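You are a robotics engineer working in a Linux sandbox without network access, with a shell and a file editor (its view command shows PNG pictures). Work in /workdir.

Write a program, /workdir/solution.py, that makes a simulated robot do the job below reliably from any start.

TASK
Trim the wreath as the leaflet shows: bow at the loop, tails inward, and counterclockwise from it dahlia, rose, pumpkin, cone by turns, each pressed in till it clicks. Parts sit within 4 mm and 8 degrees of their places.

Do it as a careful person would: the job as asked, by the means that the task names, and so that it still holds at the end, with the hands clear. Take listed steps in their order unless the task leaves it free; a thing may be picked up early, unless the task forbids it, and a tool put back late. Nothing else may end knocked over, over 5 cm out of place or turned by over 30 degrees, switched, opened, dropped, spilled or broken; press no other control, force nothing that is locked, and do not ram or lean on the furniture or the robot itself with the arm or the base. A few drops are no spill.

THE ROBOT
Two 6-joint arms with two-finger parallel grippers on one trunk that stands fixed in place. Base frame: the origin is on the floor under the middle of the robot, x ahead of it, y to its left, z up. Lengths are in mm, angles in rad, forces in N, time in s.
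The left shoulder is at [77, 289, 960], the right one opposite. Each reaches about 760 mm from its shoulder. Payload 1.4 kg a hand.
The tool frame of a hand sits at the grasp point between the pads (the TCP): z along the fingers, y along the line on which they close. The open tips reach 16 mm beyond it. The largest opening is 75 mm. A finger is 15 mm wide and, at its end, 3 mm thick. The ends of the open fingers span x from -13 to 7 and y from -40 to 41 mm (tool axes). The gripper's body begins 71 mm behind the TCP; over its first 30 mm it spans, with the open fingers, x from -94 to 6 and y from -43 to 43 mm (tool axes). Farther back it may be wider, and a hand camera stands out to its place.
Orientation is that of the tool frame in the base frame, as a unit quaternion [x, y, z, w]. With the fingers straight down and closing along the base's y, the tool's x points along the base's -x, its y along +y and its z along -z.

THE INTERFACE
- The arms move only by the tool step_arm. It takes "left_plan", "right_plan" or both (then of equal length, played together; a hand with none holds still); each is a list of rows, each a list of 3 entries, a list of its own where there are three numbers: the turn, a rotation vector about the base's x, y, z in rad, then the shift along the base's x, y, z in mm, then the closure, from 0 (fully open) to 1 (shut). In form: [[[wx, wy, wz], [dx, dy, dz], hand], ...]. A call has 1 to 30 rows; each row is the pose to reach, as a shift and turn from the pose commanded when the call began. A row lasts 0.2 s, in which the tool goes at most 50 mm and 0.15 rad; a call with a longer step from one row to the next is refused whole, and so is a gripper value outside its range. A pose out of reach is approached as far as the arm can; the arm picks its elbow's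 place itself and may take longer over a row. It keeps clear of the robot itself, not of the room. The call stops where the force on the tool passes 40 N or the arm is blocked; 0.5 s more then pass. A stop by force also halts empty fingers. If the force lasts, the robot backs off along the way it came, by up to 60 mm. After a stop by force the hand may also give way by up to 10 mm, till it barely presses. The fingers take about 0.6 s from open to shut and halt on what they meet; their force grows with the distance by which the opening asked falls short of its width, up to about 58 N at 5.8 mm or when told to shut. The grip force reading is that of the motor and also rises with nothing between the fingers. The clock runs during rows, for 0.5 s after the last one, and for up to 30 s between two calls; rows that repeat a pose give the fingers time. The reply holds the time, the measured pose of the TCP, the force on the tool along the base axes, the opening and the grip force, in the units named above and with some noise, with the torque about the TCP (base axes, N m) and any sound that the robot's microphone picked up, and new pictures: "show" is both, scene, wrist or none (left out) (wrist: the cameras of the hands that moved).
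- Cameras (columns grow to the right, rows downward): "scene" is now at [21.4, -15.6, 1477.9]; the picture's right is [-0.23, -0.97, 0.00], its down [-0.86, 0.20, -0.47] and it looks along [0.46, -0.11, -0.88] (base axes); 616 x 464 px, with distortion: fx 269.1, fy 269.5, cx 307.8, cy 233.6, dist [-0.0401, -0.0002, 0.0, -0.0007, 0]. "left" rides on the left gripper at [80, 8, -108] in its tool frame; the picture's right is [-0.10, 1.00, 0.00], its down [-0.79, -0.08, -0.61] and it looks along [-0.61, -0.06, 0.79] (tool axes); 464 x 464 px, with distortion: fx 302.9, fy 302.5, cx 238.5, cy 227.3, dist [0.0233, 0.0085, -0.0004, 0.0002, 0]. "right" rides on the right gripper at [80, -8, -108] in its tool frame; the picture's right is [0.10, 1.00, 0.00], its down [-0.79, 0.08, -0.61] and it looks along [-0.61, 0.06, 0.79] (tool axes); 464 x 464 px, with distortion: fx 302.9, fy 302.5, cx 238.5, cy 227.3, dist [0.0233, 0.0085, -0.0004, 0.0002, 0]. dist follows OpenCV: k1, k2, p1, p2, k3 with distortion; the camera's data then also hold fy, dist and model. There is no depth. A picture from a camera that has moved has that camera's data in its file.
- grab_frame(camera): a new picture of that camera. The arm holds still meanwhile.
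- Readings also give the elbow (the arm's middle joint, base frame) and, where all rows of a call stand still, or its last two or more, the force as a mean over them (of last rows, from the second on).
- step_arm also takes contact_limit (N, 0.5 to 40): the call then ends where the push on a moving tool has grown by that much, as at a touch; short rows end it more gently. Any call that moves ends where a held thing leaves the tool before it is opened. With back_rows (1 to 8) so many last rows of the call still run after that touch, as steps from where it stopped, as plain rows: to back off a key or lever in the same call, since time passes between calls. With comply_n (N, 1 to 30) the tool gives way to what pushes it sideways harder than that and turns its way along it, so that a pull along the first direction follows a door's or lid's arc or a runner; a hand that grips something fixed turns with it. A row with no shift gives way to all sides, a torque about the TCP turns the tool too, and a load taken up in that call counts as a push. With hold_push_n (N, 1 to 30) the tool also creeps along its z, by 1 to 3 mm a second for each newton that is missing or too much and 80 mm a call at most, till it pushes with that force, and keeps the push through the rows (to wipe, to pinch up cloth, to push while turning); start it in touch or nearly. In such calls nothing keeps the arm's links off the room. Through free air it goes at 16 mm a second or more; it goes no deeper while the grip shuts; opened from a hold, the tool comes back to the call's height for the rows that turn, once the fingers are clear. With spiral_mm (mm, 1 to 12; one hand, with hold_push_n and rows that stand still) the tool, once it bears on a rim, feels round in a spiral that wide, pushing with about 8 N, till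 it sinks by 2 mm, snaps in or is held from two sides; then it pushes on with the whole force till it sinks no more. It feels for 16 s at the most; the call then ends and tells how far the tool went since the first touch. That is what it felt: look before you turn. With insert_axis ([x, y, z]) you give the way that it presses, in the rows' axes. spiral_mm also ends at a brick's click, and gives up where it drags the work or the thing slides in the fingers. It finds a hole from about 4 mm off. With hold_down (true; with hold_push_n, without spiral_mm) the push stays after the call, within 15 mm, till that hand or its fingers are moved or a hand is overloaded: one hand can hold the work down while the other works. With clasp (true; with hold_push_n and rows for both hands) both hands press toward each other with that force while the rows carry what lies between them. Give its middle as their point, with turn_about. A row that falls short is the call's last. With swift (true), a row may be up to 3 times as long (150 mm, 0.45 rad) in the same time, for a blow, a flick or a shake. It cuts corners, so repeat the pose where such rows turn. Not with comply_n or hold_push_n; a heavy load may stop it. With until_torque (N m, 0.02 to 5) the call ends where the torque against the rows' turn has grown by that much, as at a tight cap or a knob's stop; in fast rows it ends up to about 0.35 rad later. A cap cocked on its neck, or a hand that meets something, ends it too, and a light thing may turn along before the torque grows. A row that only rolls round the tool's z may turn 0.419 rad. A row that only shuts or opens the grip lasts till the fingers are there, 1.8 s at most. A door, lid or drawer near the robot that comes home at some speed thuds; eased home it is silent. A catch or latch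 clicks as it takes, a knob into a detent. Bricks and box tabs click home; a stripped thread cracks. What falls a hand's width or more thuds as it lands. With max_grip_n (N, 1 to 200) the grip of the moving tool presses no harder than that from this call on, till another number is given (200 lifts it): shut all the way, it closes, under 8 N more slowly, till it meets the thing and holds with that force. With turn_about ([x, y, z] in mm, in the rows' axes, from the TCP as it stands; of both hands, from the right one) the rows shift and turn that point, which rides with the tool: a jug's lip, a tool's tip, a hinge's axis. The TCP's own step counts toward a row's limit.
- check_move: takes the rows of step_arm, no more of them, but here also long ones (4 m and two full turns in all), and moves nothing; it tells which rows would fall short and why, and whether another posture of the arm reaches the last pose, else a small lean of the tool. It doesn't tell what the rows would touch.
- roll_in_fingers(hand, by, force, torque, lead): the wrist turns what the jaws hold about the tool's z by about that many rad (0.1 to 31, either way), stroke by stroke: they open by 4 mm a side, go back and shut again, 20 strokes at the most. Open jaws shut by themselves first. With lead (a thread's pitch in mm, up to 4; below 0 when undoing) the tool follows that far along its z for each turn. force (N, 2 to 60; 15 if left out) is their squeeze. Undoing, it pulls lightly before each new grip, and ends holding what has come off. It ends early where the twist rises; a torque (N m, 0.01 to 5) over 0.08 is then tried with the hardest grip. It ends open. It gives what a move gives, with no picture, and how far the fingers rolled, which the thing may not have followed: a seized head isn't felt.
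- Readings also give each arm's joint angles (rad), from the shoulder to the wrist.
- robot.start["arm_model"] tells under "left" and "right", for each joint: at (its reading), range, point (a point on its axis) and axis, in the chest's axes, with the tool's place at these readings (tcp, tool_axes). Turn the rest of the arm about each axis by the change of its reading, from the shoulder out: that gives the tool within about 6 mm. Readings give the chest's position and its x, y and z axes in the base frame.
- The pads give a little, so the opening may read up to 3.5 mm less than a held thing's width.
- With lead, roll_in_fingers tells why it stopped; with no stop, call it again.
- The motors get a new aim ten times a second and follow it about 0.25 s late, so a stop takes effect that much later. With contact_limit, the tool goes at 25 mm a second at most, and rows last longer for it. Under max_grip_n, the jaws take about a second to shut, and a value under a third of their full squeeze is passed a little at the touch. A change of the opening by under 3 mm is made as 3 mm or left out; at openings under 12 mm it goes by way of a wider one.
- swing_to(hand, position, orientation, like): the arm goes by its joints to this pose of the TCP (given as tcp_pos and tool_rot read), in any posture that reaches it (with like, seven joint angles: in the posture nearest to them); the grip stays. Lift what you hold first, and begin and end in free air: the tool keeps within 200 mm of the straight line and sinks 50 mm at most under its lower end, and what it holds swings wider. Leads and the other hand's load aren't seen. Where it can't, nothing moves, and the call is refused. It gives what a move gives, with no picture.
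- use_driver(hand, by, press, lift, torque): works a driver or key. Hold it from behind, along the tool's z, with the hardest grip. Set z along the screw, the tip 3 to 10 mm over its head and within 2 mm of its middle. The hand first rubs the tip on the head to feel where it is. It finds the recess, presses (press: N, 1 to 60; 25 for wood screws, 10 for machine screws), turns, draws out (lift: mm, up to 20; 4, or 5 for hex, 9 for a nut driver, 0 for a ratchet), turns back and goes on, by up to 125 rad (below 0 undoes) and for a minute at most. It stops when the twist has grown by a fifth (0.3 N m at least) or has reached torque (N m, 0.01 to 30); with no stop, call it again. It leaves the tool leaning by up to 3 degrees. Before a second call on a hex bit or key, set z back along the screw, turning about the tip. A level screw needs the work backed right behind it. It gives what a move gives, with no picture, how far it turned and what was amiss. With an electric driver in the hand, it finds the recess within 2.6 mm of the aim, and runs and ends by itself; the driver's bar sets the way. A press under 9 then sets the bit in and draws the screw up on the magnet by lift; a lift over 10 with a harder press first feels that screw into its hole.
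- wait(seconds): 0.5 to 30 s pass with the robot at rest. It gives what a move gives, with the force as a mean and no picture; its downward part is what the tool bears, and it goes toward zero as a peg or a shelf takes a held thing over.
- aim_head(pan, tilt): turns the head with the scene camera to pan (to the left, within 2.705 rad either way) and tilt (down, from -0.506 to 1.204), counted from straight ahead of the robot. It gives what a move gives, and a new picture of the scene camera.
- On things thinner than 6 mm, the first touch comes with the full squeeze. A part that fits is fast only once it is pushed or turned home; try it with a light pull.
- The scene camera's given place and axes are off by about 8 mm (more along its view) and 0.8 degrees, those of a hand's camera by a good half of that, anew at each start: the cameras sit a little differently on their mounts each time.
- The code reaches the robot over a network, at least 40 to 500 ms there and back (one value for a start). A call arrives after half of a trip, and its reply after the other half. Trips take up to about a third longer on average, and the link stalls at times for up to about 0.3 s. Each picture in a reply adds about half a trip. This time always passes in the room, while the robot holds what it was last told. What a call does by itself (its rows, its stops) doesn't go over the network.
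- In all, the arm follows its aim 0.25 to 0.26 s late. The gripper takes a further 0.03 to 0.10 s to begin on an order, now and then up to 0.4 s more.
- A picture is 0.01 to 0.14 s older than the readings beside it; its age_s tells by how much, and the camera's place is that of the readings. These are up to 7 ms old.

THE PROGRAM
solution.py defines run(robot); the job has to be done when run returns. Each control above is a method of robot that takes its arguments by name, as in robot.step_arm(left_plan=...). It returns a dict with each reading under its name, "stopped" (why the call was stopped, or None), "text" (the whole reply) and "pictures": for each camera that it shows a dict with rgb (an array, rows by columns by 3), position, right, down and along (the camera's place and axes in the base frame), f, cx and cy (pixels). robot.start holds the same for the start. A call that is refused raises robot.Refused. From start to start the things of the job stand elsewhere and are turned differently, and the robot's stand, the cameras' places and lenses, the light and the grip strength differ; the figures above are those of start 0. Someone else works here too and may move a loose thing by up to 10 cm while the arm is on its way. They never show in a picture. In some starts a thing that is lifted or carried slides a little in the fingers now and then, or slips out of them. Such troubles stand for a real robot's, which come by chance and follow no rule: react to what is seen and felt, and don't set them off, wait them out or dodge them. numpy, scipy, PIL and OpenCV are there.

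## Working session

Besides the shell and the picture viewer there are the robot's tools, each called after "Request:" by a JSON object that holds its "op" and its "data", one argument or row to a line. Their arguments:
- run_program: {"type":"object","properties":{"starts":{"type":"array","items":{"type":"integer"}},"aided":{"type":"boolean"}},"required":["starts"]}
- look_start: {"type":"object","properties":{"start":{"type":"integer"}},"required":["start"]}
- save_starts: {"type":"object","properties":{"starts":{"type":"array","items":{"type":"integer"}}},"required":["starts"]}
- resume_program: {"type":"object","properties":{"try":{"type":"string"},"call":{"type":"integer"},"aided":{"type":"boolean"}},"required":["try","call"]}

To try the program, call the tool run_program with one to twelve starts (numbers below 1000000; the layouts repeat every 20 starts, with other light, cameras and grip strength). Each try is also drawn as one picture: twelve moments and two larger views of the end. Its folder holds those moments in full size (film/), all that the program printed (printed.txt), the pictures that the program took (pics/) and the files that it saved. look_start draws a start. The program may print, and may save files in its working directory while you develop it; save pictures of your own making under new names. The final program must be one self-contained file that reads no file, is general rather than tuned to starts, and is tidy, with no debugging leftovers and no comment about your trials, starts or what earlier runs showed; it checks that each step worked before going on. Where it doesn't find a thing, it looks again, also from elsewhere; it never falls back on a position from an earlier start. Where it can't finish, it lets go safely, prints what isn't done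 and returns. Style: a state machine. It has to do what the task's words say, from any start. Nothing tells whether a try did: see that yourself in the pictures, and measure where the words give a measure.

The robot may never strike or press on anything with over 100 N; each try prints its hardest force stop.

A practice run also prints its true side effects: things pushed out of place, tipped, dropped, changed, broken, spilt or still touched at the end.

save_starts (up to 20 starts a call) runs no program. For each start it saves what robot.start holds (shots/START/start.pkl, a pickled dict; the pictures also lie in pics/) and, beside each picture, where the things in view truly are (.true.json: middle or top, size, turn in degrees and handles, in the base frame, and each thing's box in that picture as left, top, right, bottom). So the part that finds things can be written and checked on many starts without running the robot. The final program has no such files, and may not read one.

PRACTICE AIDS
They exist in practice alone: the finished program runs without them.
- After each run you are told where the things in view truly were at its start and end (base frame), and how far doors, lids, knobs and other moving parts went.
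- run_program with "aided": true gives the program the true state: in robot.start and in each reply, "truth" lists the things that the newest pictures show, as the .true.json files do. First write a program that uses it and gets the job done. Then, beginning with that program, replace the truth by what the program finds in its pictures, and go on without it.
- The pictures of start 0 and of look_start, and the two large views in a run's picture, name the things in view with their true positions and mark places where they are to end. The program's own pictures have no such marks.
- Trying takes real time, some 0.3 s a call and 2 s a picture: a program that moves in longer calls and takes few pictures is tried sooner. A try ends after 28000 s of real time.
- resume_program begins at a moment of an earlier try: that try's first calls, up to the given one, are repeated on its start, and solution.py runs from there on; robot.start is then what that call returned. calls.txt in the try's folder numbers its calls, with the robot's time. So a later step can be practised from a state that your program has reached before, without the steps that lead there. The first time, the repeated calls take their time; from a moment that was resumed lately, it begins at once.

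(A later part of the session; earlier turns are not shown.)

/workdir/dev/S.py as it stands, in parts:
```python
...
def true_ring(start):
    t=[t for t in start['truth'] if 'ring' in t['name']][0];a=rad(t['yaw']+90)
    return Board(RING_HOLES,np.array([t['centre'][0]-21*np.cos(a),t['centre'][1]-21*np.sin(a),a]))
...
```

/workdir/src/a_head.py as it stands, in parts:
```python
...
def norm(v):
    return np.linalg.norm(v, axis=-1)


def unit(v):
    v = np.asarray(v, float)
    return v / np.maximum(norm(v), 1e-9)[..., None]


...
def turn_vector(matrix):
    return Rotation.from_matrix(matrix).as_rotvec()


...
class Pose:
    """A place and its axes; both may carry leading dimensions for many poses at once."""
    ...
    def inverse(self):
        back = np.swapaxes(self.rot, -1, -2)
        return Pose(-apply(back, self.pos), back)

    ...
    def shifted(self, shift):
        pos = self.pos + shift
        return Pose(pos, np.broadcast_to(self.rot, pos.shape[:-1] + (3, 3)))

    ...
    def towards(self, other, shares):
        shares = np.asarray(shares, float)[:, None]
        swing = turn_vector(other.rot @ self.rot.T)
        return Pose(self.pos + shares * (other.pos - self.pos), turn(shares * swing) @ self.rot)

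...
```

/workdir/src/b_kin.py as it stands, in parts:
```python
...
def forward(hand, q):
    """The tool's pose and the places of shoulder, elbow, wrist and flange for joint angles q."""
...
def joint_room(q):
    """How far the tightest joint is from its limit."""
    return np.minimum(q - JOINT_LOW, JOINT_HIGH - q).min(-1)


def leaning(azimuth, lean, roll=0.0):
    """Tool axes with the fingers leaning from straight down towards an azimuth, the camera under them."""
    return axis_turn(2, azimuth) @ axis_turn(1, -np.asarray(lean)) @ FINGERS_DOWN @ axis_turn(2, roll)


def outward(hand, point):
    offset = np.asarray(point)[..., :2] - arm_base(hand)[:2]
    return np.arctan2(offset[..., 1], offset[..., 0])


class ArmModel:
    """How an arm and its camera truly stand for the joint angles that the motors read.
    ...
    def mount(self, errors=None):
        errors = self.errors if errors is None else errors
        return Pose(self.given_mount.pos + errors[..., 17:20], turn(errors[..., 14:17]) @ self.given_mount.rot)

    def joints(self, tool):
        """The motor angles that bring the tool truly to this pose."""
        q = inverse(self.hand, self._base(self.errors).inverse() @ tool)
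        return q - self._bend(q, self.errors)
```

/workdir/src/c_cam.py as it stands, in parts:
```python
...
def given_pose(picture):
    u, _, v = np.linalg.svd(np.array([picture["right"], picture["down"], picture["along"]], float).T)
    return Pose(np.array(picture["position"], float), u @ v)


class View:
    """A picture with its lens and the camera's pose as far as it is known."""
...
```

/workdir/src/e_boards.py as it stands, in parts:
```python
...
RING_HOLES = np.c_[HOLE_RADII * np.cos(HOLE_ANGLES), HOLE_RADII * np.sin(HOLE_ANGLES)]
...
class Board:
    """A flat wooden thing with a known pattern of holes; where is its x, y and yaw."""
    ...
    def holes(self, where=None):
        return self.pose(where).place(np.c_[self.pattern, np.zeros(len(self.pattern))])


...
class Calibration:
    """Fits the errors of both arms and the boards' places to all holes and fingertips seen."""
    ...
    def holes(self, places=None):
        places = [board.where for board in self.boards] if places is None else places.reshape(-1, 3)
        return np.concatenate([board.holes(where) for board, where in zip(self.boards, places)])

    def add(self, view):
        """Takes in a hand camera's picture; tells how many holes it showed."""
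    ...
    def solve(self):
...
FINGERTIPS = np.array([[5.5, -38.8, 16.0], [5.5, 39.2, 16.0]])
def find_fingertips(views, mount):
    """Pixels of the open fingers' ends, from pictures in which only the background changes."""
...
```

View /workdir/start0/pics/000_scene.png

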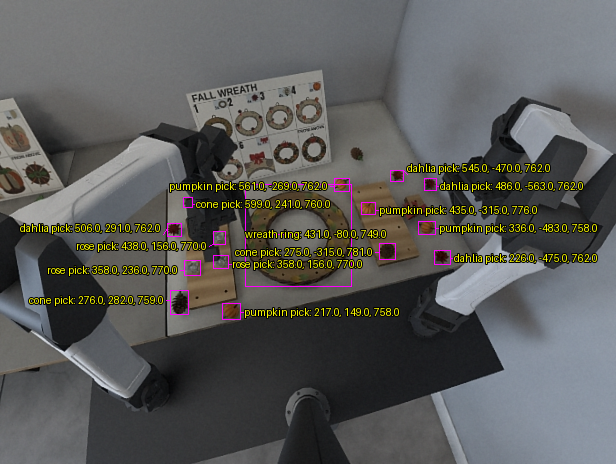

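```bash
cd /workdir && cat solution.py tmp/mont.py tmp/b3.py tmp/b2.py; ls shots/0 shots/0/pics; python3 -c "
import json
d=json.load(open('shots/0/pics/000_scene.true.json'))
print(type(d)); 
for t in (d if isinstance(d,list) else d.get('things',d)): print(t)
"
```

```text
import sys; sys.path.insert(0,'/workdir/dev')
from lib0 import *
def run(robot):
    b=B(robot)
    ring=[t for t in robot.start['truth'] if 'ring' in t['name']][0]['centre']
    c=np.array([ring[0]-21,ring[1],758.])
    def park(h):
        p=np.array([230,300*SIDE[h],1050.]);b.move(h,p,tool(h,p,20),joint=True)
    park('left');park('right')
    for h in ('left','right'):
        s=SIDE[h]
        for lean,roll,daz,dist in ((-5,0,0,330),(10,60,0,260),(-5,-60,0,260),(15,0,.9*s,250),(25,0,-.6*s,250),(20,-30*s,1.3*s,230)):
            az=np.arctan2(c[1]-300*SIDE[h],c[0]-60)+daz
            p,R=lookat(h,c,dist,lean,roll,az)
            b.move(h,p,R,joint=True,hold=2,show='wrist')
        park(h)
    P=np.array([400.,60,900])
    def view(tgt,dist,lean,az):
        p,R=lookat('right',tgt,dist,lean,0,az,px=(0,-.3));return b.move('right',p,R,joint=True,hold=2,show='wrist')
    view([400,60,945],300,66,rad(70))
    for roll,g in ((-20,0.),(-65,0.),(25,0.),(70,0.),(115,0.),(-20,1.),(70,1.),(70,.5)):
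        R=DOWN@Rz(rad(roll));p=P+R@[44,0,0]
        b.move('left',p,R,grip=g,joint=True,hold=3,show='wrist')
        b.look('right')
    park('right')
    b.move('left',[400,150,900],tool('left',[400,150,900],0),grip=0)
    R=tool('left',[480,60,850],25);b.move('left',[480,60,850],R)
    print('FINE')
    for ax in range(3):
      for d in (4,1,1,1,-1,-1,-1,-1,-2,2,2,-4,-.5,-.5,-.5,-.5):
        p0,R0=b.pose('left');v=[0,0,0];v[ax]=d
        b.call('step_arm',left_plan=[[[0,0,0],v,0.]])
        print(ax,d,b.pose('left')[0]-p0,b.last['left_wrist_force'])
      p0,R0=b.pose('left');b.call('wait',seconds=2);print('wait',b.pose('left')[0]-p0)
    b.save()
    print('\n'*40)
import sys,cv2,numpy as np
def mont(ims,cols=3,scale=1.0,labels=None):
    h=max(i.shape[0] for i in ims); w=max(i.shape[1] for i in ims)
    rows=(len(ims)+cols-1)//cols
    out=np.zeros((int(h*scale)*rows,int(w*scale)*cols,3),np.uint8)
    for k,i in enumerate(ims):
        i=cv2.resize(i,(int(i.shape[1]*scale),int(i.shape[0]*scale)),interpolation=cv2.INTER_CUBIC if scale>1 else cv2.INTER_AREA)
        if labels: cv2.putText(i,str(labels[k]),(3,14),0,.5,(0,255,255),1)
        y=(k//cols)*int(h*scale); x=(k%cols)*int(w*scale)
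        out[y:y+i.shape[0],x:x+i.shape[1]]=i
    return out
if __name__=='__main__':
    out,cols,scale=sys.argv[1],int(sys.argv[2]),float(sys.argv[3])
    fs=sys.argv[4:]
    ims=[cv2.imread(f) for f in fs]
    ims=[i[::-1,::-1].copy() if ('left' in f or 'right' in f) else i for i,f in zip(ims,fs)]
    cv2.imwrite(out,mont(ims,cols,scale,[f.split('/')[-1][:-4] for f in fs]))
import sys;sys.path.insert(0,'dev')
from S import *
ims=[]
for f in ['runs/004_start0','runs/004_start1','runs/004_start7','runs/004_start19','runs/006_start3']:
    L=pickle.load(open(f+'/log.pkl','rb'));M=models_of(L[0][2]);ring=true_ring(L[0][2]);C=Calibration(M,[ring]);t=time.time()
    V=[v for v in log_views(L,M) if v.camera in HANDS and v.call>0]
    if '006' in f: V=V[:9]
    for v in V: repose(v,M);n=C.add(v)
    for h in HANDS:
        vs=[v for v in V if v.camera==h]
        a=find_fingertips(vs[:4],M[h].given_mount);b=find_fingertips(vs[-4:],M[h].given_mount)
        m=M[h].mount();v=vs[0];v.pose=m;r=v.rays(a);P=m.pos+r*((16-m.pos[2])/r[:,2])[:,None]
        print(f,h,(a-b).ravel(),P[:,:2].ravel(),'sep',norm(P[0]-P[1]).round(2),M[h].errors[17:],v.opening)
        im=np.max([v.rgb for v in vs[:4]],0)
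        for u in a:
            c=sample(im,u+np.stack(np.meshgrid(*[np.arange(-20,20,.25)]*2),-1))[...,::-1].copy();cv2.circle(c,(80,80),2,(0,0,255),-1);ims.append(c)
cv2.imwrite('tmp/m.png',mont(ims,10))
import sys;sys.path.insert(0,'dev')
from S import *
L=pickle.load(open('runs/006_start3/log.pkl','rb'));M=models_of(L[0][2]);ring=true_ring(L[0][2]);C=Calibration(M,[ring])
V=[v for v in log_views(L,M) if v.camera in HANDS and v.call>0]
for v in V[:12]: repose(v,M);C.add(v)
for v in V: repose(v,M)
def rect(call,ax,val,r0,r1,z0=-200,z1=30,s=3.5):
    v=[v for v in V if v.call==call and v.camera=='right'][0];T=M['left'].tool(v.qs['left'])
    a=np.arange(r0,r1,1/s);z=np.arange(z0,z1,1/s);A,Z=np.meshgrid(a,z);P=np.zeros(A.shape+(3,));P[...,ax]=A;P[...,1-ax]=val;P[...,2]=Z
    im=sample(v.rgb,v.project(T.place(P.reshape(-1,3)))).reshape(P.shape)[...,::-1];im=(255*(im/255)**.55).astype(np.uint8)
    print(call,T.local(v.pose.pos))
    for g in range(-200,200,20):
        if r0<g<r1:x=int((g-r0)*s);im[::3,x]=(0,255,255);cv2.putText(im,str(g),(x-10,12),0,.4,(0,0,255))
        if z0<g<z1:y=int((g-z0)*s);im[y,::3]=(0,255,255);cv2.putText(im,str(g),(0,y),0,.4,(0,0,255))
    return im
cv2.imwrite('tmp/m.png',np.hstack([rect(20,0,-40,-110,110),rect(18,1,6,-85,85),rect(24,1,-80,-85,85)]))
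shots/0:
pics
start.pkl

shots/0/pics:
000_left.json
000_left.png
000_left.true.json
000_right.json
000_right.png
000_right.true.json
000_scene.json
000_scene.png
000_scene.true.json
<class 'dict'>
{'name': 'wreath ring', 'centre': [431.0, -80.0, 749.0], 'size': [332.0, 374.0, 18.0], 'yaw': -90.0, 'tilt': 0, 'foot_top_z': [740.0, 758.0], 'box': [245, 184, 351, 286]}
{'name': 'dahlia pick', 'centre': [486.0, -563.0, 762.0], 'size': [49.0, 47.0, 43.0], 'yaw': -58.0, 'tilt': 0, 'foot_top_z': [740.0, 783.0], 'box': [424, 178, 436, 190]}
{'name': 'rose pick', 'centre': [358.0, 236.0, 770.0], 'size': [40.0, 44.0, 48.0], 'yaw': -90.0, 'tilt': 0, 'foot_top_z': [746.0, 794.0], 'box': [184, 260, 200, 275]}
{'name': 'pumpkin pick', 'centre': [435.0, -315.0, 776.0], 'size': [43.0, 44.0, 60.0], 'yaw': -90.0, 'tilt': 0, 'foot_top_z': [746.0, 806.0], 'box': [361, 202, 375, 214]}
{'name': 'cone pick', 'centre': [276.0, 282.0, 759.0], 'size': [44.0, 44.0, 71.0], 'yaw': -78.0, 'tilt': 82, 'foot_top_z': [724.0, 794.0], 'box': [170, 290, 188, 314]}
{'name': 'dahlia pick', 'centre': [506.0, 291.0, 762.0], 'size': [49.0, 47.0, 43.0], 'yaw': -48.0, 'tilt': 0, 'foot_top_z': [740.0, 783.0], 'box': [167, 223, 181, 236]}
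{'name': 'rose pick', 'centre': [518.0, 156.0, 770.0], 'size': [40.0, 44.0, 48.0], 'yaw': -90.0, 'tilt': 0, 'foot_top_z': [746.0, 794.0]}
{'name': 'pumpkin pick', 'centre': [336.0, -483.0, 758.0], 'size': [43.0, 44.0, 60.0], 'yaw': -30.0, 'tilt': 57, 'foot_top_z': [716.0, 800.0], 'box': [418, 221, 435, 234]}
{'name': 'cone pick', 'centre': [275.0, -315.0, 781.0], 'size': [44.0, 44.0, 71.0], 'yaw': -90.0, 'tilt': 0, 'foot_top_z': [746.0, 817.0], 'box': [379, 243, 395, 259]}
{'name': 'dahlia pick', 'centre': [545.0, -470.0, 762.0], 'size': [49.0, 47.0, 43.0], 'yaw': -161.0, 'tilt': 0, 'foot_top_z': [740.0, 783.0], 'box': [390, 170, 403, 181]}
{'name': 'rose pick', 'centre': [438.0, 156.0, 770.0], 'size': [40.0, 44.0, 48.0], 'yaw': -90.0, 'tilt': 0, 'foot_top_z': [746.0, 794.0], 'box': [213, 231, 225, 244]}
{'name': 'pumpkin pick', 'centre': [217.0, 149.0, 758.0], 'size': [43.0, 44.0, 60.0], 'yaw': 118.0, 'tilt': 60, 'foot_top_z': [723.0, 793.0], 'box': [222, 303, 240, 319]}
{'name': 'cone pick', 'centre': [599.0, 241.0, 760.0], 'size': [44.0, 44.0, 71.0], 'yaw': -53.0, 'tilt': 92, 'foot_top_z': [728.0, 792.0], 'box': [183, 197, 192, 207]}
{'name': 'dahlia pick', 'centre': [226.0, -475.0, 762.0], 'size': [49.0, 47.0, 43.0], 'yaw': 166.0, 'tilt': 0, 'foot_top_z': [740.0, 783.0], 'box': [434, 250, 450, 264]}
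{'name': 'rose pick', 'centre': [358.0, 156.0, 770.0], 'size': [40.0, 44.0, 48.0], 'yaw': -90.0, 'tilt': 0, 'foot_top_z': [746.0, 794.0], 'box': [213, 255, 228, 268]}
{'name': 'pumpkin pick', 'centre': [561.0, -269.0, 762.0], 'size': [43.0, 44.0, 60.0], 'yaw': 54.0, 'tilt': 112, 'foot_top_z': [723.0, 800.0], 'box': [334, 178, 349, 191]}
```

```bash
cd /workdir && sed -i 's/FINGERTIPS = np.array.*/FINGERTIPS = np.array([[4.7, -38.7, 16.0], [4.7, 38.7, 16.0]])/' src/e_boards.py && cat > src/d_body.py <<'EOF'
# ---------------------------------------------------------------- moving the arms

MOST_ROWS = 30


class Body:
    """Both arms, moved by their true poses as far as the calibration knows them."""

    def __init__(self, robot):
        self.robot = robot
        self.reading = dict(robot.start)
        self.play = dict.fromkeys(HANDS, 0.0)
        self.closure = {hand: float(np.clip(1 - self.width(hand) / FULL_OPENING, 0, 1)) for hand in HANDS}
        self.models = {hand: ArmModel(hand, self.read(hand).inverse() @ given_pose(robot.start["pictures"][hand]))
                       for hand in HANDS}

    def read(self, hand):
        return Pose(np.array(self.reading[hand + "_tcp_pos"], float),
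                    Rotation.from_quat(self.reading[hand + "_tool_rot"]).as_matrix())

    def width(self, hand):
        return float(self.reading[hand + "_width"])

    def force(self, hand):
        return np.array(self.reading[hand + "_wrist_force"], float)

    def q(self, hand, read=None):
        """The joint angles, with the play of the first joint taken out."""
        return inverse(hand, self.read(hand) if read is None else read) - np.eye(6)[0] * self.play[hand]

    def tool(self, hand):
        return self.models[hand].tool(self.q(hand))

    def call(self, control, **arguments):
        before = {hand: self.q(hand)[0] for hand in HANDS}
        reply = getattr(self.robot, control)(**arguments)
        self.reading.update(reply)
        for hand in HANDS:
            slack = self.play[hand] + self.q(hand)[0] - before[hand]
            self.play[hand] = np.clip(slack, -ArmModel.BASE_PLAY, ArmModel.BASE_PLAY)
        return reply

    def look(self, hand):
        view = View(hand, self.call("grab_frame", camera=hand)["pictures"][hand])
        view.q = self.q(hand, view.pose @ self.models[hand].given_mount.inverse())
        view.opening = self.width(hand)
        return self.repose(view)

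    def repose(self, view):
        """Gives a hand's picture the camera pose of the present calibration."""
        model = self.models[view.camera]
        view.tool = model.tool(view.q)
        view.pose = view.tool @ model.mount()
        return view

    def follow(self, hand, path, pace=1.0, rest=0, **options):
        """Moves through a list of joint angles; tells why it was stopped, or None."""
        path = np.vstack([self.q(hand), path])
        fine = np.concatenate([np.linspace(a, b, 40, endpoint=False) for a, b in zip(path, path[1:])] + [path[-1:]])
        poses = forward(hand, fine)[0]
        shift = norm(np.diff(poses.pos, axis=0)) / 44.0
        swing = norm(turn_vector(poses.rot[1:] @ np.swapaxes(poses.rot[:-1], 1, 2))) / 0.135
        rows = np.r_[0, np.cumsum(np.maximum(shift, swing) / pace + 1e-9)]
        marks = np.linspace(0, rows[-1], int(np.ceil(rows[-1])) + 1)[1:]
        stations = np.stack([np.interp(marks, rows, joint) for joint in fine.T], 1)
        stations = np.vstack([stations] + [stations[-1]] * rest)
        origin = poses[0]
        for chunk in np.array_split(stations, -(-len(stations) // MOST_ROWS)):
            aims = forward(hand, chunk)[0]
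            stopped = self.step(hand, aims.pos - origin.pos, turn_vector(aims.rot @ origin.rot.T), **options)["stopped"]
            if stopped:
                return stopped
            origin = aims[-1]
        return None

    def step(self, hand, shifts, turns=None, **options):
        turns = np.zeros((len(shifts), 3)) if turns is None else turns
        plan = [[list(map(float, a)), list(map(float, b)), self.closure[hand]] for a, b in zip(turns, shifts)]
        return self.call("step_arm", **{hand + "_plan": plan}, **options)

    def straight(self, hand, goal, **options):
        here = self.tool(hand)
        count = 1 + int(here.gap(goal)[0] / 25 + here.gap(goal)[1] / 0.15)
        return self.follow(hand, self.models[hand].joints(here.towards(goal, np.arange(1, count + 1) / count)), **options)

    def settle(self, hand, goal, within=1.0, tries=4):
        """Corrects what the soft joints leave of a move; tells how far off the tool still is."""
        for attempt in range(tries):
            if self.tool(hand).gap(goal)[0] < within or self.straight(hand, goal, pace=0.3):
                break
        return self.tool(hand).gap(goal)[0]

    def grip(self, hand, opening, **options):
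        self.closure[hand] = float(np.clip(1 - opening / FULL_OPENING, 0, 1))
        self.step(hand, np.zeros((2, 3)), **options)
        return self.width(hand)
EOF
cat > dev/X.py <<'EOF'
"""dev helpers for experiments"""
import sys;sys.path.insert(0,'/workdir/dev')
from S import *
class Logged:
    def __init__(s,robot):
        s.robot=robot;s.start=robot.start;s.Refused=robot.Refused;s.log=[('start',{},robot.start)];s.f=open('dev.txt','w')
    def say(s,*a):
        print(*a,file=s.f,flush=True)
    def __getattr__(s,name):
        def f(**k):
            r=getattr(s.robot,name)(**k);s.log.append((name,k,r))
            extra=[l for l in r['text'].split('\n') if l and not l.startswith(('left_','right_','chest','head','clock','stops so','right joints','left joints'))]
            h='left' if 'left_plan' in k else 'right' if 'right_plan' in k else None
            if name!='grab_frame':
                s.say(' #%d'%(len(s.log)-1),name,h,{a:b for a,b in k.items() if 'plan' not in a},*([len(k[h+'_plan']),np.round(k[h+'_plan'][-1][1],1),'->',r[h+'_tcp_pos'],'F',r[h+'_wrist_force'],'w',r[h+'_width'],r[h+'_grasp_force']] if h else []),'t',r.get('clock'),extra)
            else: s.say(' #%d'%(len(s.log)-1),'look',k)
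            return r
        return f
    def save(s): pickle.dump(s.log,open('log.pkl','wb'))
def lookat(b,h,target,dist,lean,roll=0,az=None,px=(0,-.25)):
    R=leaning(outward(h,target) if az is None else az,rad(lean),rad(roll));m=b.models[h].mount()
    return Pose(np.array(target)-R@(m.pos+m.rot@unit([px[0],px[1],1])*dist),R)
def swing(b,h,P,**k):
    q=b.models[h].joints(P)
    if joint_room(q)<-0.03: b.robot.say('UNREACHABLE',h,P.pos,q);return 'unreachable'
    return b.follow(h,[q],**k)
def park(b,h):
    p=np.array([230,300*HANDS[h],1050.]);swing(b,h,Pose(p,leaning(0,rad(20))))
def calibrate(b):
    ring=true_ring(b.robot.start);C=Calibration(b.models,[ring]);c=np.r_[ring.where[:2],758]
    park(b,'left');park(b,'right')
    for h,s in HANDS.items():
        vs=[]
        for lean,roll,daz,dist in ((-5,0,0,330),(10,60,0,260),(-5,-60,0,260),(15,0,.9*s,250),(25,0,-.6*s,250),(20,-30*s,1.3*s,230)):
            if swing(b,h,lookat(b,h,c,dist,lean,roll,outward(h,c)+daz),rest=1): continue
            v=b.look(h);n=C.add(v);vs.append(v);b.robot.say('holes',n)
        px=find_fingertips(vs,b.models[h].given_mount)
        if px is not None: C.fingertips[h]=(vs[0],FINGERTIPS,px);C.solve()
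        park(b,h)
    pickle.dump(({h:(b.models[h].errors,b.models[h].given_mount.pos,b.models[h].given_mount.rot) for h in HANDS},ring.where,b.robot.start['truth']),open('cal.pkl','wb'))
    return ring
def load_cal(b,folder):
    e,w,t=pickle.load(open('/workdir/runs/'+folder+'/cal.pkl','rb'))
    M=b.models if hasattr(b,'models') else b
    for h in HANDS: M[h].errors=e[h][0];M[h].given_mount=Pose(e[h][1],e[h][2])
    return Board(RING_HOLES,w),t
EOF
python3 - <<'EOF'
import json,glob
for s in range(20):
    seen={}
    for c in ('scene','left','right'):
        d=json.load(open(f'/workdir/shots/{s}/pics/000_{c}.true.json'))
        for t in (d if isinstance(d,list) else d.get('things')): seen[(t['name'],tuple(t['centre']))]=t
    print(s,' '.join('%s(%d,%d,%s)'%(t['name'][:1] if 'ring' not in t['name'] else 'RING',t['centre'][0],t['centre'][1],'R' if t['foot_top_z'][0]==746 else t['tilt']) for t in sorted(seen.values(),key=lambda t:t['name'])))
EOF
```

```text
0 c(276,282,82) c(275,-315,R) c(599,241,92) d(486,-563,0) d(506,291,0) d(545,-470,0) d(226,-475,0) p(435,-315,R) p(336,-483,57) p(217,149,60) p(561,-269,112) r(358,236,R) r(518,156,R) r(438,156,R) r(358,156,R) RING(431,-80,0)
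1 c(261,351,92) c(259,-227,96) c(731,348,96) c(718,-367,82) d(452,-461,0) d(448,416,0) d(280,-338,0) p(684,-238,57) p(405,-215,R) p(271,296,59) p(607,-393,60) r(378,-345,2) r(655,252,0) r(568,256,R) r(408,256,R) RING(473,35,0)
2 c(239,381,98) c(401,-466,89) c(561,356,89) c(649,-330,89) d(254,-413,0) d(436,334,R) d(267,-336,0) p(464,-453,57) p(355,-215,R) p(275,255,R) p(601,-262,60) r(420,-341,3) r(354,388,0) r(504,383,0) r(358,256,R) RING(440,11,0)
3 c(210,319,96) c(275,-215,R) c(557,412,82) c(435,-295,R) d(343,-342,58) d(569,294,0) d(564,-220,59) d(253,-389,0) p(343,-153,112) p(211,262,136) r(366,-425,25) r(317,412,68) r(427,416,0) r(438,256,R) r(358,256,R) RING(431,20,0)
4 c(482,367,96) c(352,-415,89) c(565,285,R) c(485,-345,R) c(605,613,0) d(486,284,R) d(375,-466,0) p(275,-400,57) p(405,-265,R) p(325,205,R) r(476,-476,2) r(292,362,0) r(581,359,0) r(642,252,0) r(408,206,R) RING(482,-26,0)
5 c(272,341,98) c(325,-215,R) c(687,376,82) c(642,-197,89) d(330,-332,0) d(360,414,0) d(566,-296,R) d(358,-419,0) p(465,-444,57) p(271,236,124) p(420,-416,56) r(628,-402,25) r(408,336,R) r(488,256,R) r(583,422,0) RING(481,20,0)
6 c(277,356,89) c(275,-265,R) c(587,229,89) d(315,-380,0) d(505,319,0) d(564,-332,60) d(222,-380,0) p(529,-405,57) p(590,-263,57) p(389,398,60) p(515,-265,R) r(236,207,0) r(684,212,0) r(438,206,R) r(358,206,R) RING(428,-5,0)
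7 c(357,449,100) c(375,-165,R) c(615,385,R) c(744,-201,98) d(486,-315,60) d(707,362,0) d(616,-246,R) d(376,-246,R) p(510,-114,59) p(430,-321,57) p(375,305,R) r(496,464,0) r(737,446,0) r(538,306,R) r(458,306,R) RING(508,75,0)
8 c(305,302,82) c(365,-484,95) c(709,228,95) d(274,-294,0) d(571,278,60) d(485,-442,58) d(276,-393,0) p(485,-315,R) p(405,-315,R) p(325,155,R) p(602,-260,133) r(437,309,0) r(644,179,0) r(488,156,R) r(408,156,R) RING(498,-66,0)
9 c(375,285,R) c(387,-459,95) c(615,285,R) c(536,-387,89) d(456,-346,R) d(536,284,R) d(321,-350,0) p(516,-222,57) p(376,366,57) p(690,-205,57) r(580,-490,3) r(329,198,0) r(618,206,R) r(445,362,0) r(752,221,0) RING(508,-20,0)
10 c(401,374,84) c(375,-265,R) c(615,285,R) c(557,-394,82) d(555,333,60) d(383,-458,0) d(329,-355,0) p(461,-464,57) p(455,-265,R) p(321,198,139) p(656,-452,60) r(322,365,0) r(336,278,0) r(538,206,R) r(710,293,0) RING(506,-42,0)
11 c(259,486,82) c(294,-332,89) c(672,396,82) c(226,-145,94) d(426,439,60) d(516,-246,R) d(243,-218,0) p(581,-160,57) p(355,-165,R) p(230,303,57) p(561,-210,65) r(358,386,R) r(507,433,0) r(224,372,0) r(358,306,R) RING(431,70,0)
12 c(246,430,98) c(275,-165,R) c(605,276,95) d(356,-246,R) d(355,306,R) d(516,-246,R) d(542,-372,0) p(723,-232,57) p(629,-202,57) p(275,305,R) p(482,-421,60) r(486,458,0) r(518,306,R) r(438,306,R) r(672,417,0) RING(431,70,0)
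13 c(389,349,89) c(375,-265,R) c(606,329,105) d(534,-381,0) d(536,284,R) d(696,-310,0) d(376,-346,R) p(679,-481,57) p(435,-431,57) p(450,353,60) p(573,-214,59) r(336,280,0) r(666,194,0) r(746,263,0) r(458,206,R) RING(531,-30,0)
14 c(253,461,89) c(275,-165,R) c(346,-297,98) d(250,-315,0) d(545,-295,0) d(620,-151,0) p(435,-165,R) p(223,-278,133) p(209,277,57) p(430,-425,57) r(320,-402,25) r(607,326,0) r(438,306,R) r(342,432,0) RING(434,60,0)
15 c(286,367,83) c(260,-254,89) c(485,-295,R) d(406,-296,R) d(560,417,0) d(623,-283,0) d(322,-422,0) p(485,-215,R) p(578,-157,136) p(252,299,124) p(589,-341,59) r(419,390,0) r(632,328,0) r(488,256,R) r(408,256,R) RING(495,36,0)
16 c(302,431,99) c(375,-165,R) c(615,385,R) d(456,-246,R) d(756,462,0) d(684,-265,0) d(376,-246,R) p(717,-150,57) p(350,-357,57) p(533,448,60) p(540,-395,60) r(442,471,0) r(695,327,0) r(538,306,R) r(458,306,R) RING(537,66,0)
17 c(235,404,82) c(275,-215,R) c(586,249,96) d(356,-296,R) d(436,334,R) d(261,-422,0) d(232,-315,0) p(580,-327,139) p(355,-215,R) p(242,252,0) p(594,-236,60) r(317,407,0) r(509,378,0) r(405,412,0) r(696,293,0) RING(444,20,0)
18 c(254,379,89) c(307,-337,89) c(562,461,82) c(361,-377,89) d(406,-246,R) d(448,466,0) d(725,-226,0) d(276,-252,0) p(562,-107,60) p(434,-297,127) p(272,321,138) p(669,-212,65) r(622,-361,25) r(408,386,R) r(488,306,R) RING(491,62,0)
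19 c(325,385,R) c(325,-165,R) c(670,269,89) c(485,-245,R) d(655,395,0) d(293,-394,0) d(282,-279,0) p(485,-165,R) p(468,-403,57) p(325,305,R) p(638,-177,57) r(408,386,R) r(568,306,R) r(488,306,R) r(537,470,0) RING(481,52,0)
```

```bash
cd /workdir && cat > solution.py <<'EOF'
import sys; sys.path.insert(0,'/workdir/dev')
from X import *
def run(robot):
    R=Logged(robot);b=Body(R)
    ring=calibrate(b)
    R.say('CALIBRATED',len(R.log)-1)
    T=robot.start['truth'];holes=ring.holes()
    def item(name,x,y):
        return min([t for t in T if name in t['name']],key=lambda t:np.hypot(t['centre'][0]-x,t['centre'][1]-y))
    for h,name,x,y,z,hole in (('right','dahlia',376,-246,780,13),('right','cone',375,-165,788,12),('left','pumpkin',375,305,783,7),('left','rose',458,306,780,6)):
        o=OTHER[h];t=item(name,x,y);p=np.r_[t['centre'][:2],z];R.say('=====',name,t)
        G=Pose(p,leaning(outward(h,p),0))
        swing(b,h,G.shifted([0,0,70]));b.look(h)
        b.straight(h,G,pace=.5);R.say('settle',b.settle(h,G));b.look(h)
        b.grip(h,0,max_grip_n=20);b.look(h)
        b.straight(h,G.shifted([0,0,70]),pace=.5)
        P=np.array([400,30-60*HANDS[o],900.])
        az=rad(-80*HANDS[o])
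        swing(b,h,Pose(P,leaning(rad(-20*HANDS[h]),0)))
        swing(b,o,lookat(b,o,P,260,66,0,az,px=(0,-.3)));b.look(o)
        swing(b,o,lookat(b,o,P-[0,0,10],205,70,0,az,px=(0,-.3)));b.look(o)
        for a in (-100,-55):
            swing(b,h,Pose(P,leaning(rad(a*HANDS[h]),0)));b.look(o)
        swing(b,o,lookat(b,o,P,260,66,0,az,px=(0,-.3)));park(b,o)
        G=Pose(holes[hole]+[0,0,z-746],leaning(outward(h,holes[hole]),0))
        swing(b,h,G.shifted([0,0,40]));b.straight(h,G.shifted([0,0,5]),pace=.3);R.say('settle',b.settle(h,G.shifted([0,0,5]),.7));b.look(h)
        R.say('ABOVE',len(R.log)-1,b.tool(h).pos-G.pos)
        if name=='dahlia':
            for i in range(8):
                b.step(h,[[0,0,-1.5],[0,0,-3]]);R.say(b.tool(h).pos-G.pos)
        elif name=='cone':
            b.step(h,[[0,0,-5*i] for i in range(1,7)],contact_limit=25);R.say(b.tool(h).pos-G.pos)
        elif name=='pumpkin':
            b.step(h,[[0,0,0]]*10,hold_push_n=20);R.say(b.tool(h).pos-G.pos)
        else:
            b.step(h,[[0,0,0]]*10,hold_push_n=20,spiral_mm=5);R.say(b.tool(h).pos-G.pos)
        b.look(h)
        b.grip(h,75);R.say(b.tool(h).pos-G.pos)
        b.straight(h,G.shifted([0,0,70]),pace=.5);b.look(h);park(b,h)
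    R.save()
EOF
```

```text
(no output)
```

Request:
{"op": "run_program", "data": {
  "starts": [7],
  "aided": true
}}

```text
start 7: the program ran to its end; ended at 238 s after 155 calls; force stops 0; side effects: none; picture: runs/007_start7/film.png
truly, at the start (base frame, mm): wreath ring middle [508.0, 75.0, 749.0], turned -90.0 degrees; dahlia pick middle [486.0, -315.0, 754.0], turned -126.0 degrees; rose pick middle [496.0, 464.0, 764.0], turned 158.0 degrees; pumpkin pick middle [510.0, -114.0, 758.0], turned 20.0 degrees; cone pick middle [357.0, 449.0, 761.0], turned 153.0 degrees; dahlia pick middle [707.0, 362.0, 762.0], turned 65.0 degrees; rose pick middle [737.0, 446.0, 764.0], turned 131.0 degrees; pumpkin pick middle [430.0, -321.0, 758.0], turned 54.0 degrees; cone pick middle [375.0, -165.0, 781.0], turned -90.0 degrees; dahlia pick middle [616.0, -246.0, 768.0], turned -90.0 degrees; rose pick middle [538.0, 306.0, 770.0], turned -90.0 degrees; pumpkin pick middle [375.0, 305.0, 776.0], turned -90.0 degrees; cone pick middle [615.0, 385.0, 781.0], turned -90.0 degrees; dahlia pick middle [376.0, -246.0, 768.0], turned -90.0 degrees; rose pick middle [458.0, 306.0, 770.0], turned -90.0 degrees; cone pick middle [744.0, -201.0, 762.0], turned -157.0 degrees
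truly, at the end (base frame, mm): wreath ring middle [507.0, 75.0, 749.0], turned -90.0 degrees; dahlia pick middle [486.0, -315.0, 754.0], turned -126.0 degrees; rose pick middle [496.0, 464.0, 764.0], turned 158.0 degrees; pumpkin pick middle [511.0, -114.0, 758.0], turned 20.0 degrees; cone pick middle [357.0, 449.0, 761.0], turned 153.0 degrees; dahlia pick middle [707.0, 362.0, 762.0], turned 65.0 degrees; rose pick middle [737.0, 446.0, 764.0], turned 131.0 degrees; pumpkin pick middle [430.0, -321.0, 758.0], turned 54.0 degrees; cone pick middle [453.0, -33.0, 786.0], turned -94.0 degrees; dahlia pick middle [616.0, -246.0, 768.0], turned -90.0 degrees; rose pick middle [538.0, 306.0, 770.0], turned -90.0 degrees; pumpkin pick middle [368.0, 132.0, 780.0], turned -72.0 degrees; cone pick middle [615.0, 385.0, 781.0], turned -90.0 degrees; dahlia pick middle [452.0, -116.0, 763.0], turned -7.0 degrees; rose pick middle [401.0, 189.0, 771.0], turned -164.0 degrees; pumpkin pick middle [756.0, -313.0, 758.0], turned -47.0 degrees
/workdir/src/e_boards.py:45: RuntimeWarning: invalid value encountered in divide
  found.append(np.array([(weight * columns).sum(), (weight * rows).sum()]) / weight.sum())
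```

```bash
cd /workdir && sed -n '/CALIBRATED/,$p' runs/007_start7/dev.txt | cut -c1-330 | grep -v look | awk 'NR<75'
```

```text
CALIBRATED 14
===== dahlia {'name': 'dahlia pick', 'centre': [376.0, -246.0, 768.0], 'size': [49.0, 47.0, 43.0], 'yaw': -90.0, 'tilt': 0, 'foot_top_z': [746.0, 789.0]}
 #15 step_arm right {} 7 [ 147.3   53.8 -199.3] -> [378.4, -252.9, 853.3] F [-0.1, -0.2, 0.4] w 75.1 0.0 t 33.8 []
 #17 step_arm right {} 4 [  2.8   3.1 -69.6] -> [382.6, -248.3, 785.2] F [0.5, -0.6, 0.8] w 75.1 0.1 t 35.7 []
 #18 step_arm right {} 1 [-1.4 -1.5 -1.5] -> [382.2, -250.0, 783.8] F [0.2, -0.1, -0.1] w 75.1 0.0 t 36.7 []
 #19 step_arm right {} 1 [-0.7 -1.2 -0.1] -> [380.9, -250.7, 783.1] F [0.9, 0.1, 0.1] w 75.1 0.0 t 37.6 []
settle 0.949419279784479
 #21 step_arm right {'max_grip_n': 20} 2 [0. 0. 0.] -> [378.7, -247.8, 782.5] F [-0.2, 0.5, 0.5] w 45.0 17.5 t 41.2 []
 #23 step_arm right {} 4 [ 2.  -2.7 71.1] -> [380.7, -252.8, 850.1] F [3.1, -0.3, -0.6] w 45.0 17.5 t 43.1 []
 #24 step_arm right {} 6 [ 24.3 221.3  56.1] -> [406.7, -33.1, 911.1] F [-1.0, -0.9, -1.3] w 45.0 16.9 t 45.1 []
 #25 step_arm left {} 12 [ 147.9 -199.9 -104.3] -> [379.0, 102.6, 950.8] F [-0.5, -0.6, 0.3] w 75.1 0.0 t 48.2 []
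 #27 step_arm left {} 2 [  6.3 -55.1 -18.8] -> [386.2, 46.3, 934.4] F [-0.7, 0.1, 0.1] w 75.1 0.0 t 49.8 []
 #29 step_arm right {} 11 [-1.9  4.1 -3.4] -> [413.1, -34.2, 903.4] F [2.1, -1.0, -0.7] w 45.0 17.6 t 53.1 []
 #31 step_arm right {} 6 [-8.5  4.9  3.5] -> [394.3, -24.0, 910.6] F [0.1, 0.1, -0.6] w 45.0 17.3 t 55.4 []
 #33 step_arm left {} 2 [-6.2 53.9 17.7] -> [378.8, 99.4, 946.8] F [-1.1, 0.4, -0.7] w 75.1 0.1 t 57.0 []
 #34 step_arm left {} 12 [-145.9  204.6  108.9] -> [232.5, 304.5, 1057.1] F [-1.5, 0.6, -1.4] w 75.1 0.1 t 60.1 []
 #35 step_arm right {} 4 [ 90.5 -43.9 -70.8] -> [489.4, -65.1, 841.1] F [-2.8, -1.8, -0.7] w 45.0 16.8 t 61.7 []
 #36 step_arm right {} 3 [ -3.3  -2.2 -36.7] -> [482.6, -70.3, 800.7] F [-2.6, -0.6, 0.9] w 45.0 17.6 t 63.2 []
 #37 step_arm right {} 1 [3.5 3.  3.7] -> [486.1, -67.7, 802.4] F [1.2, 0.6, -0.4] w 45.0 17.5 t 64.1 []
 #38 step_arm right {} 1 [-0.9  2.   2. ] -> [485.9, -66.3, 804.6] F [1.7, 0.7, -1.1] w 45.0 17.1 t 65.1 []
 #39 step_arm right {} 1 [-0.8  0.8 -0.2] -> [485.1, -65.0, 804.8] F [1.4, 1.0, -0.1] w 45.0 17.7 t 66.3 []
settle 0.5749377670794752
ABOVE 40 [-0.05  0.45  5.35]
 #41 step_arm right {} 2 [ 0.  0. -3.] -> [484.3, -65.7, 801.1] F [0.7, 1.3, 0.7] w 45.0 17.3 t 67.8 []
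[-0.94 -0.16  1.7 ]
 #42 step_arm right {} 2 [ 0.  0. -3.] -> [485.1, -64.5, 800.6] F [-1.1, 0.4, -0.2] w 45.0 17.2 t 69.0 []
[-0.09  0.89  1.14]
 #43 step_arm right {} 2 [ 0.  0. -3.] -> [485.0, -64.5, 797.1] F [-0.6, 0.7, 0.1] w 45.0 17.4 t 70.2 []
[-0.23  0.86 -2.36]
 #44 step_arm right {} 2 [ 0.  0. -3.] -> [485.1, -64.9, 795.4] F [0.8, 0.5, 0.2] w 45.0 17.1 t 71.3 []
[-0.44  0.95 -4.06]
 #45 step_arm right {} 2 [ 0.  0. -3.] -> [484.6, -64.6, 795.0] F [-0.4, -1.6, 2.4] w 45.0 17.0 t 72.6 []
[-0.72  0.84 -4.45]
 #46 step_arm right {} 2 [ 0.  0. -3.] -> [485.0, -64.8, 795.2] F [1.6, 1.4, 2.3] w 45.0 17.4 t 73.8 []
[-0.45  0.87 -4.27]
 #47 step_arm right {} 2 [ 0.  0. -3.] -> [485.6, -65.3, 794.6] F [2.0, 1.2, 5.1] w 45.0 17.4 t 74.9 []
[-0.22  1.02 -4.88]
 #48 step_arm right {} 2 [ 0.  0. -3.] -> [485.0, -64.2, 794.7] F [1.9, 0.1, 3.5] w 45.0 17.1 t 76.1 []
[-0.27  1.12 -4.78]
 #50 step_arm right {} 2 [0. 0. 0.] -> [485.0, -64.1, 796.2] F [-0.2, -1.2, 0.4] w 75.1 0.1 t 78.2 []
[-0.47  1.61 -3.28]
 #51 step_arm right {} 4 [-4.8 -4.9 71.7] -> [495.6, -60.2, 855.3] F [-0.4, -0.5, -0.9] w 75.1 0.1 t 80.0 []
 #53 step_arm right {} 11 [-262.3 -247.2  199. ] -> [219.7, -316.0, 1057.6] F [-0.1, -0.2, 0.5] w 75.1 0.0 t 83.3 []
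===== cone {'name': 'cone pick', 'centre': [375.0, -165.0, 781.0], 'size': [44.0, 44.0, 71.0], 'yaw': -90.0, 'tilt': 0, 'foot_top_z': [746.0, 817.0]}
 #54 step_arm right {} 8 [ 160.6  148.1 -195.4] -> [378.2, -168.7, 859.0] F [-0.1, -1.5, 0.3] w 75.1 0.1 t 85.7 []
 #56 step_arm right {} 4 [  2.4   2.3 -66.8] -> [382.5, -165.5, 793.4] F [-0.6, -1.0, 0.3] w 75.1 0.0 t 87.6 []
 #57 step_arm right {} 1 [-1.9 -0.9 -1.2] -> [380.7, -166.3, 791.8] F [1.0, 0.2, 0.2] w 75.1 0.1 t 88.6 []
settle 0.416185451657552
 #59 step_arm right {'max_grip_n': 20} 2 [0. 0. 0.] -> [378.5, -165.6, 790.1] F [-0.5, 0.1, -0.6] w 40.9 16.9 t 92.3 []
 #61 step_arm right {} 4 [ 1.5 -1.3 72.1] -> [379.1, -167.8, 859.6] F [1.2, 0.5, 1.2] w 40.9 17.2 t 94.3 []
 #62 step_arm right {} 4 [ 25.9 136.8  46.6] -> [406.8, -31.9, 910.6] F [-1.6, -1.2, -0.4] w 40.9 17.3 t 95.8 []
 #63 step_arm left {} 12 [ 146.3 -203.7 -107.6] -> [380.2, 101.4, 952.2] F [-0.7, 1.1, -0.1] w 75.1 0.1 t 99.0 []
 #65 step_arm left {} 2 [  5.1 -53.9 -20.2] -> [385.1, 48.2, 932.9] F [-1.2, 0.2, 0.3] w 75.1 0.2 t 100.5 []
 #67 step_arm right {} 11 [-2.1  2.7 -3.8] -> [412.0, -35.9, 902.4] F [0.7, -2.7, -1.7] w 40.9 17.0 t 103.8 []
 #69 step_arm right {} 6 [-7.4  6.5  4.5] -> [393.2, -22.7, 911.5] F [-3.1, -1.7, -1.0] w 40.9 17.3 t 106.4 []
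 #71 step_arm left {} 2 [-5.4 52.5 18.6] -> [376.9, 99.2, 946.6] F [-0.7, 0.4, -1.4] w 75.1 0.1 t 108.1 []
 #72 step_arm left {} 12 [-144.   204.8  109.1] -> [235.2, 304.6, 1057.4] F [-0.4, -0.2, -2.2] w 75.1 0.1 t 111.3 []
 #73 step_arm right {} 3 [ 52.5 -13.1 -64.5] -> [450.5, -34.6, 847.5] F [-2.2, -2.2, 0.5] w 40.9 17.4 t 112.7 []
 #74 step_arm right {} 3 [ -4.    0.1 -35.3] -> [446.6, -35.3, 810.2] F [0.3, 0.4, -0.3] w 40.9 17.4 t 114.0 []
 #75 step_arm right {} 1 [-0.7  1.7  2. ] -> [445.7, -34.4, 812.5] F [-0.9, -0.4, -0.1] w 40.9 16.8 t 115.0 []
 #76 step_arm right {} 1 [-0.3  1.5 -0.3] -> [445.4, -33.7, 810.1] F [-0.7, 0.2, -0.4] w 40.9 16.9 t 116.0 []
 #77 step_arm right {} 1 [0.1 0.7 2.1] -> [444.1, -32.5, 810.7] F [-1.2, -0.6, -0.4] w 40.9 17.0 t 116.9 []
 #78 step_arm right {} 1 [ 1.2 -0.3  1.5] -> [445.5, -31.7, 812.7] F [1.9, 0.5, -0.2] w 40.9 16.8 t 117.9 []
settle 1.1831663721821937
ABOVE 79 [0.12 1.08 5.46]
 #80 step_arm right {'contact_limit': 25} 6 [  0.   0. -30.] -> [450.0, -29.6, 799.6] F [-0.3, -1.1, 6.0] w 40.7 16.3 t 120.2 []
[ 3.97  3.69 -7.85]
 #82 step_arm right {} 2 [0. 0. 0.] -> [450.0, -29.9, 801.1] F [-0.9, -0.6, -0.3] w 74.7 0.1 t 122.6 []
[ 3.84  3.62 -6.34]
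 #83 step_arm right {} 4 [-4.7 -4.6 76.1] -> [442.5, -35.0, 862.5] F [2.2, 1.1, 1.1] w 74.7 0.1 t 124.2 []
 #85 step_arm right {} 11 [-209.7 -271.5  191.8] -> [231.9, -307.1, 1053.5] F [0.7, 1.1, 0.9] w 74.7 0.1 t 127.5 []
===== pumpkin {'name': 'pumpkin pick', 'centre': [375.0, 305.0, 776.0], 'size': [43.0, 44.0, 60.0], 'yaw': -90.0, 'tilt': 0, 'foot_top_z': [746.0, 806.0]}
 #86 step_arm left {} 6 [ 144.4    4.7 -203.3] -> [377.8, 307.3, 854.7] F [-1.0, 0.5, 0.0] w 75.1 0.0 t 129.5 []
 #88 step_arm left {} 4 [  1.5   2.5 -71.4] -> [381.2, 311.0, 784.6] F [0.3, -0.4, 0.6] w 75.1 0.1 t 131.6 []
```

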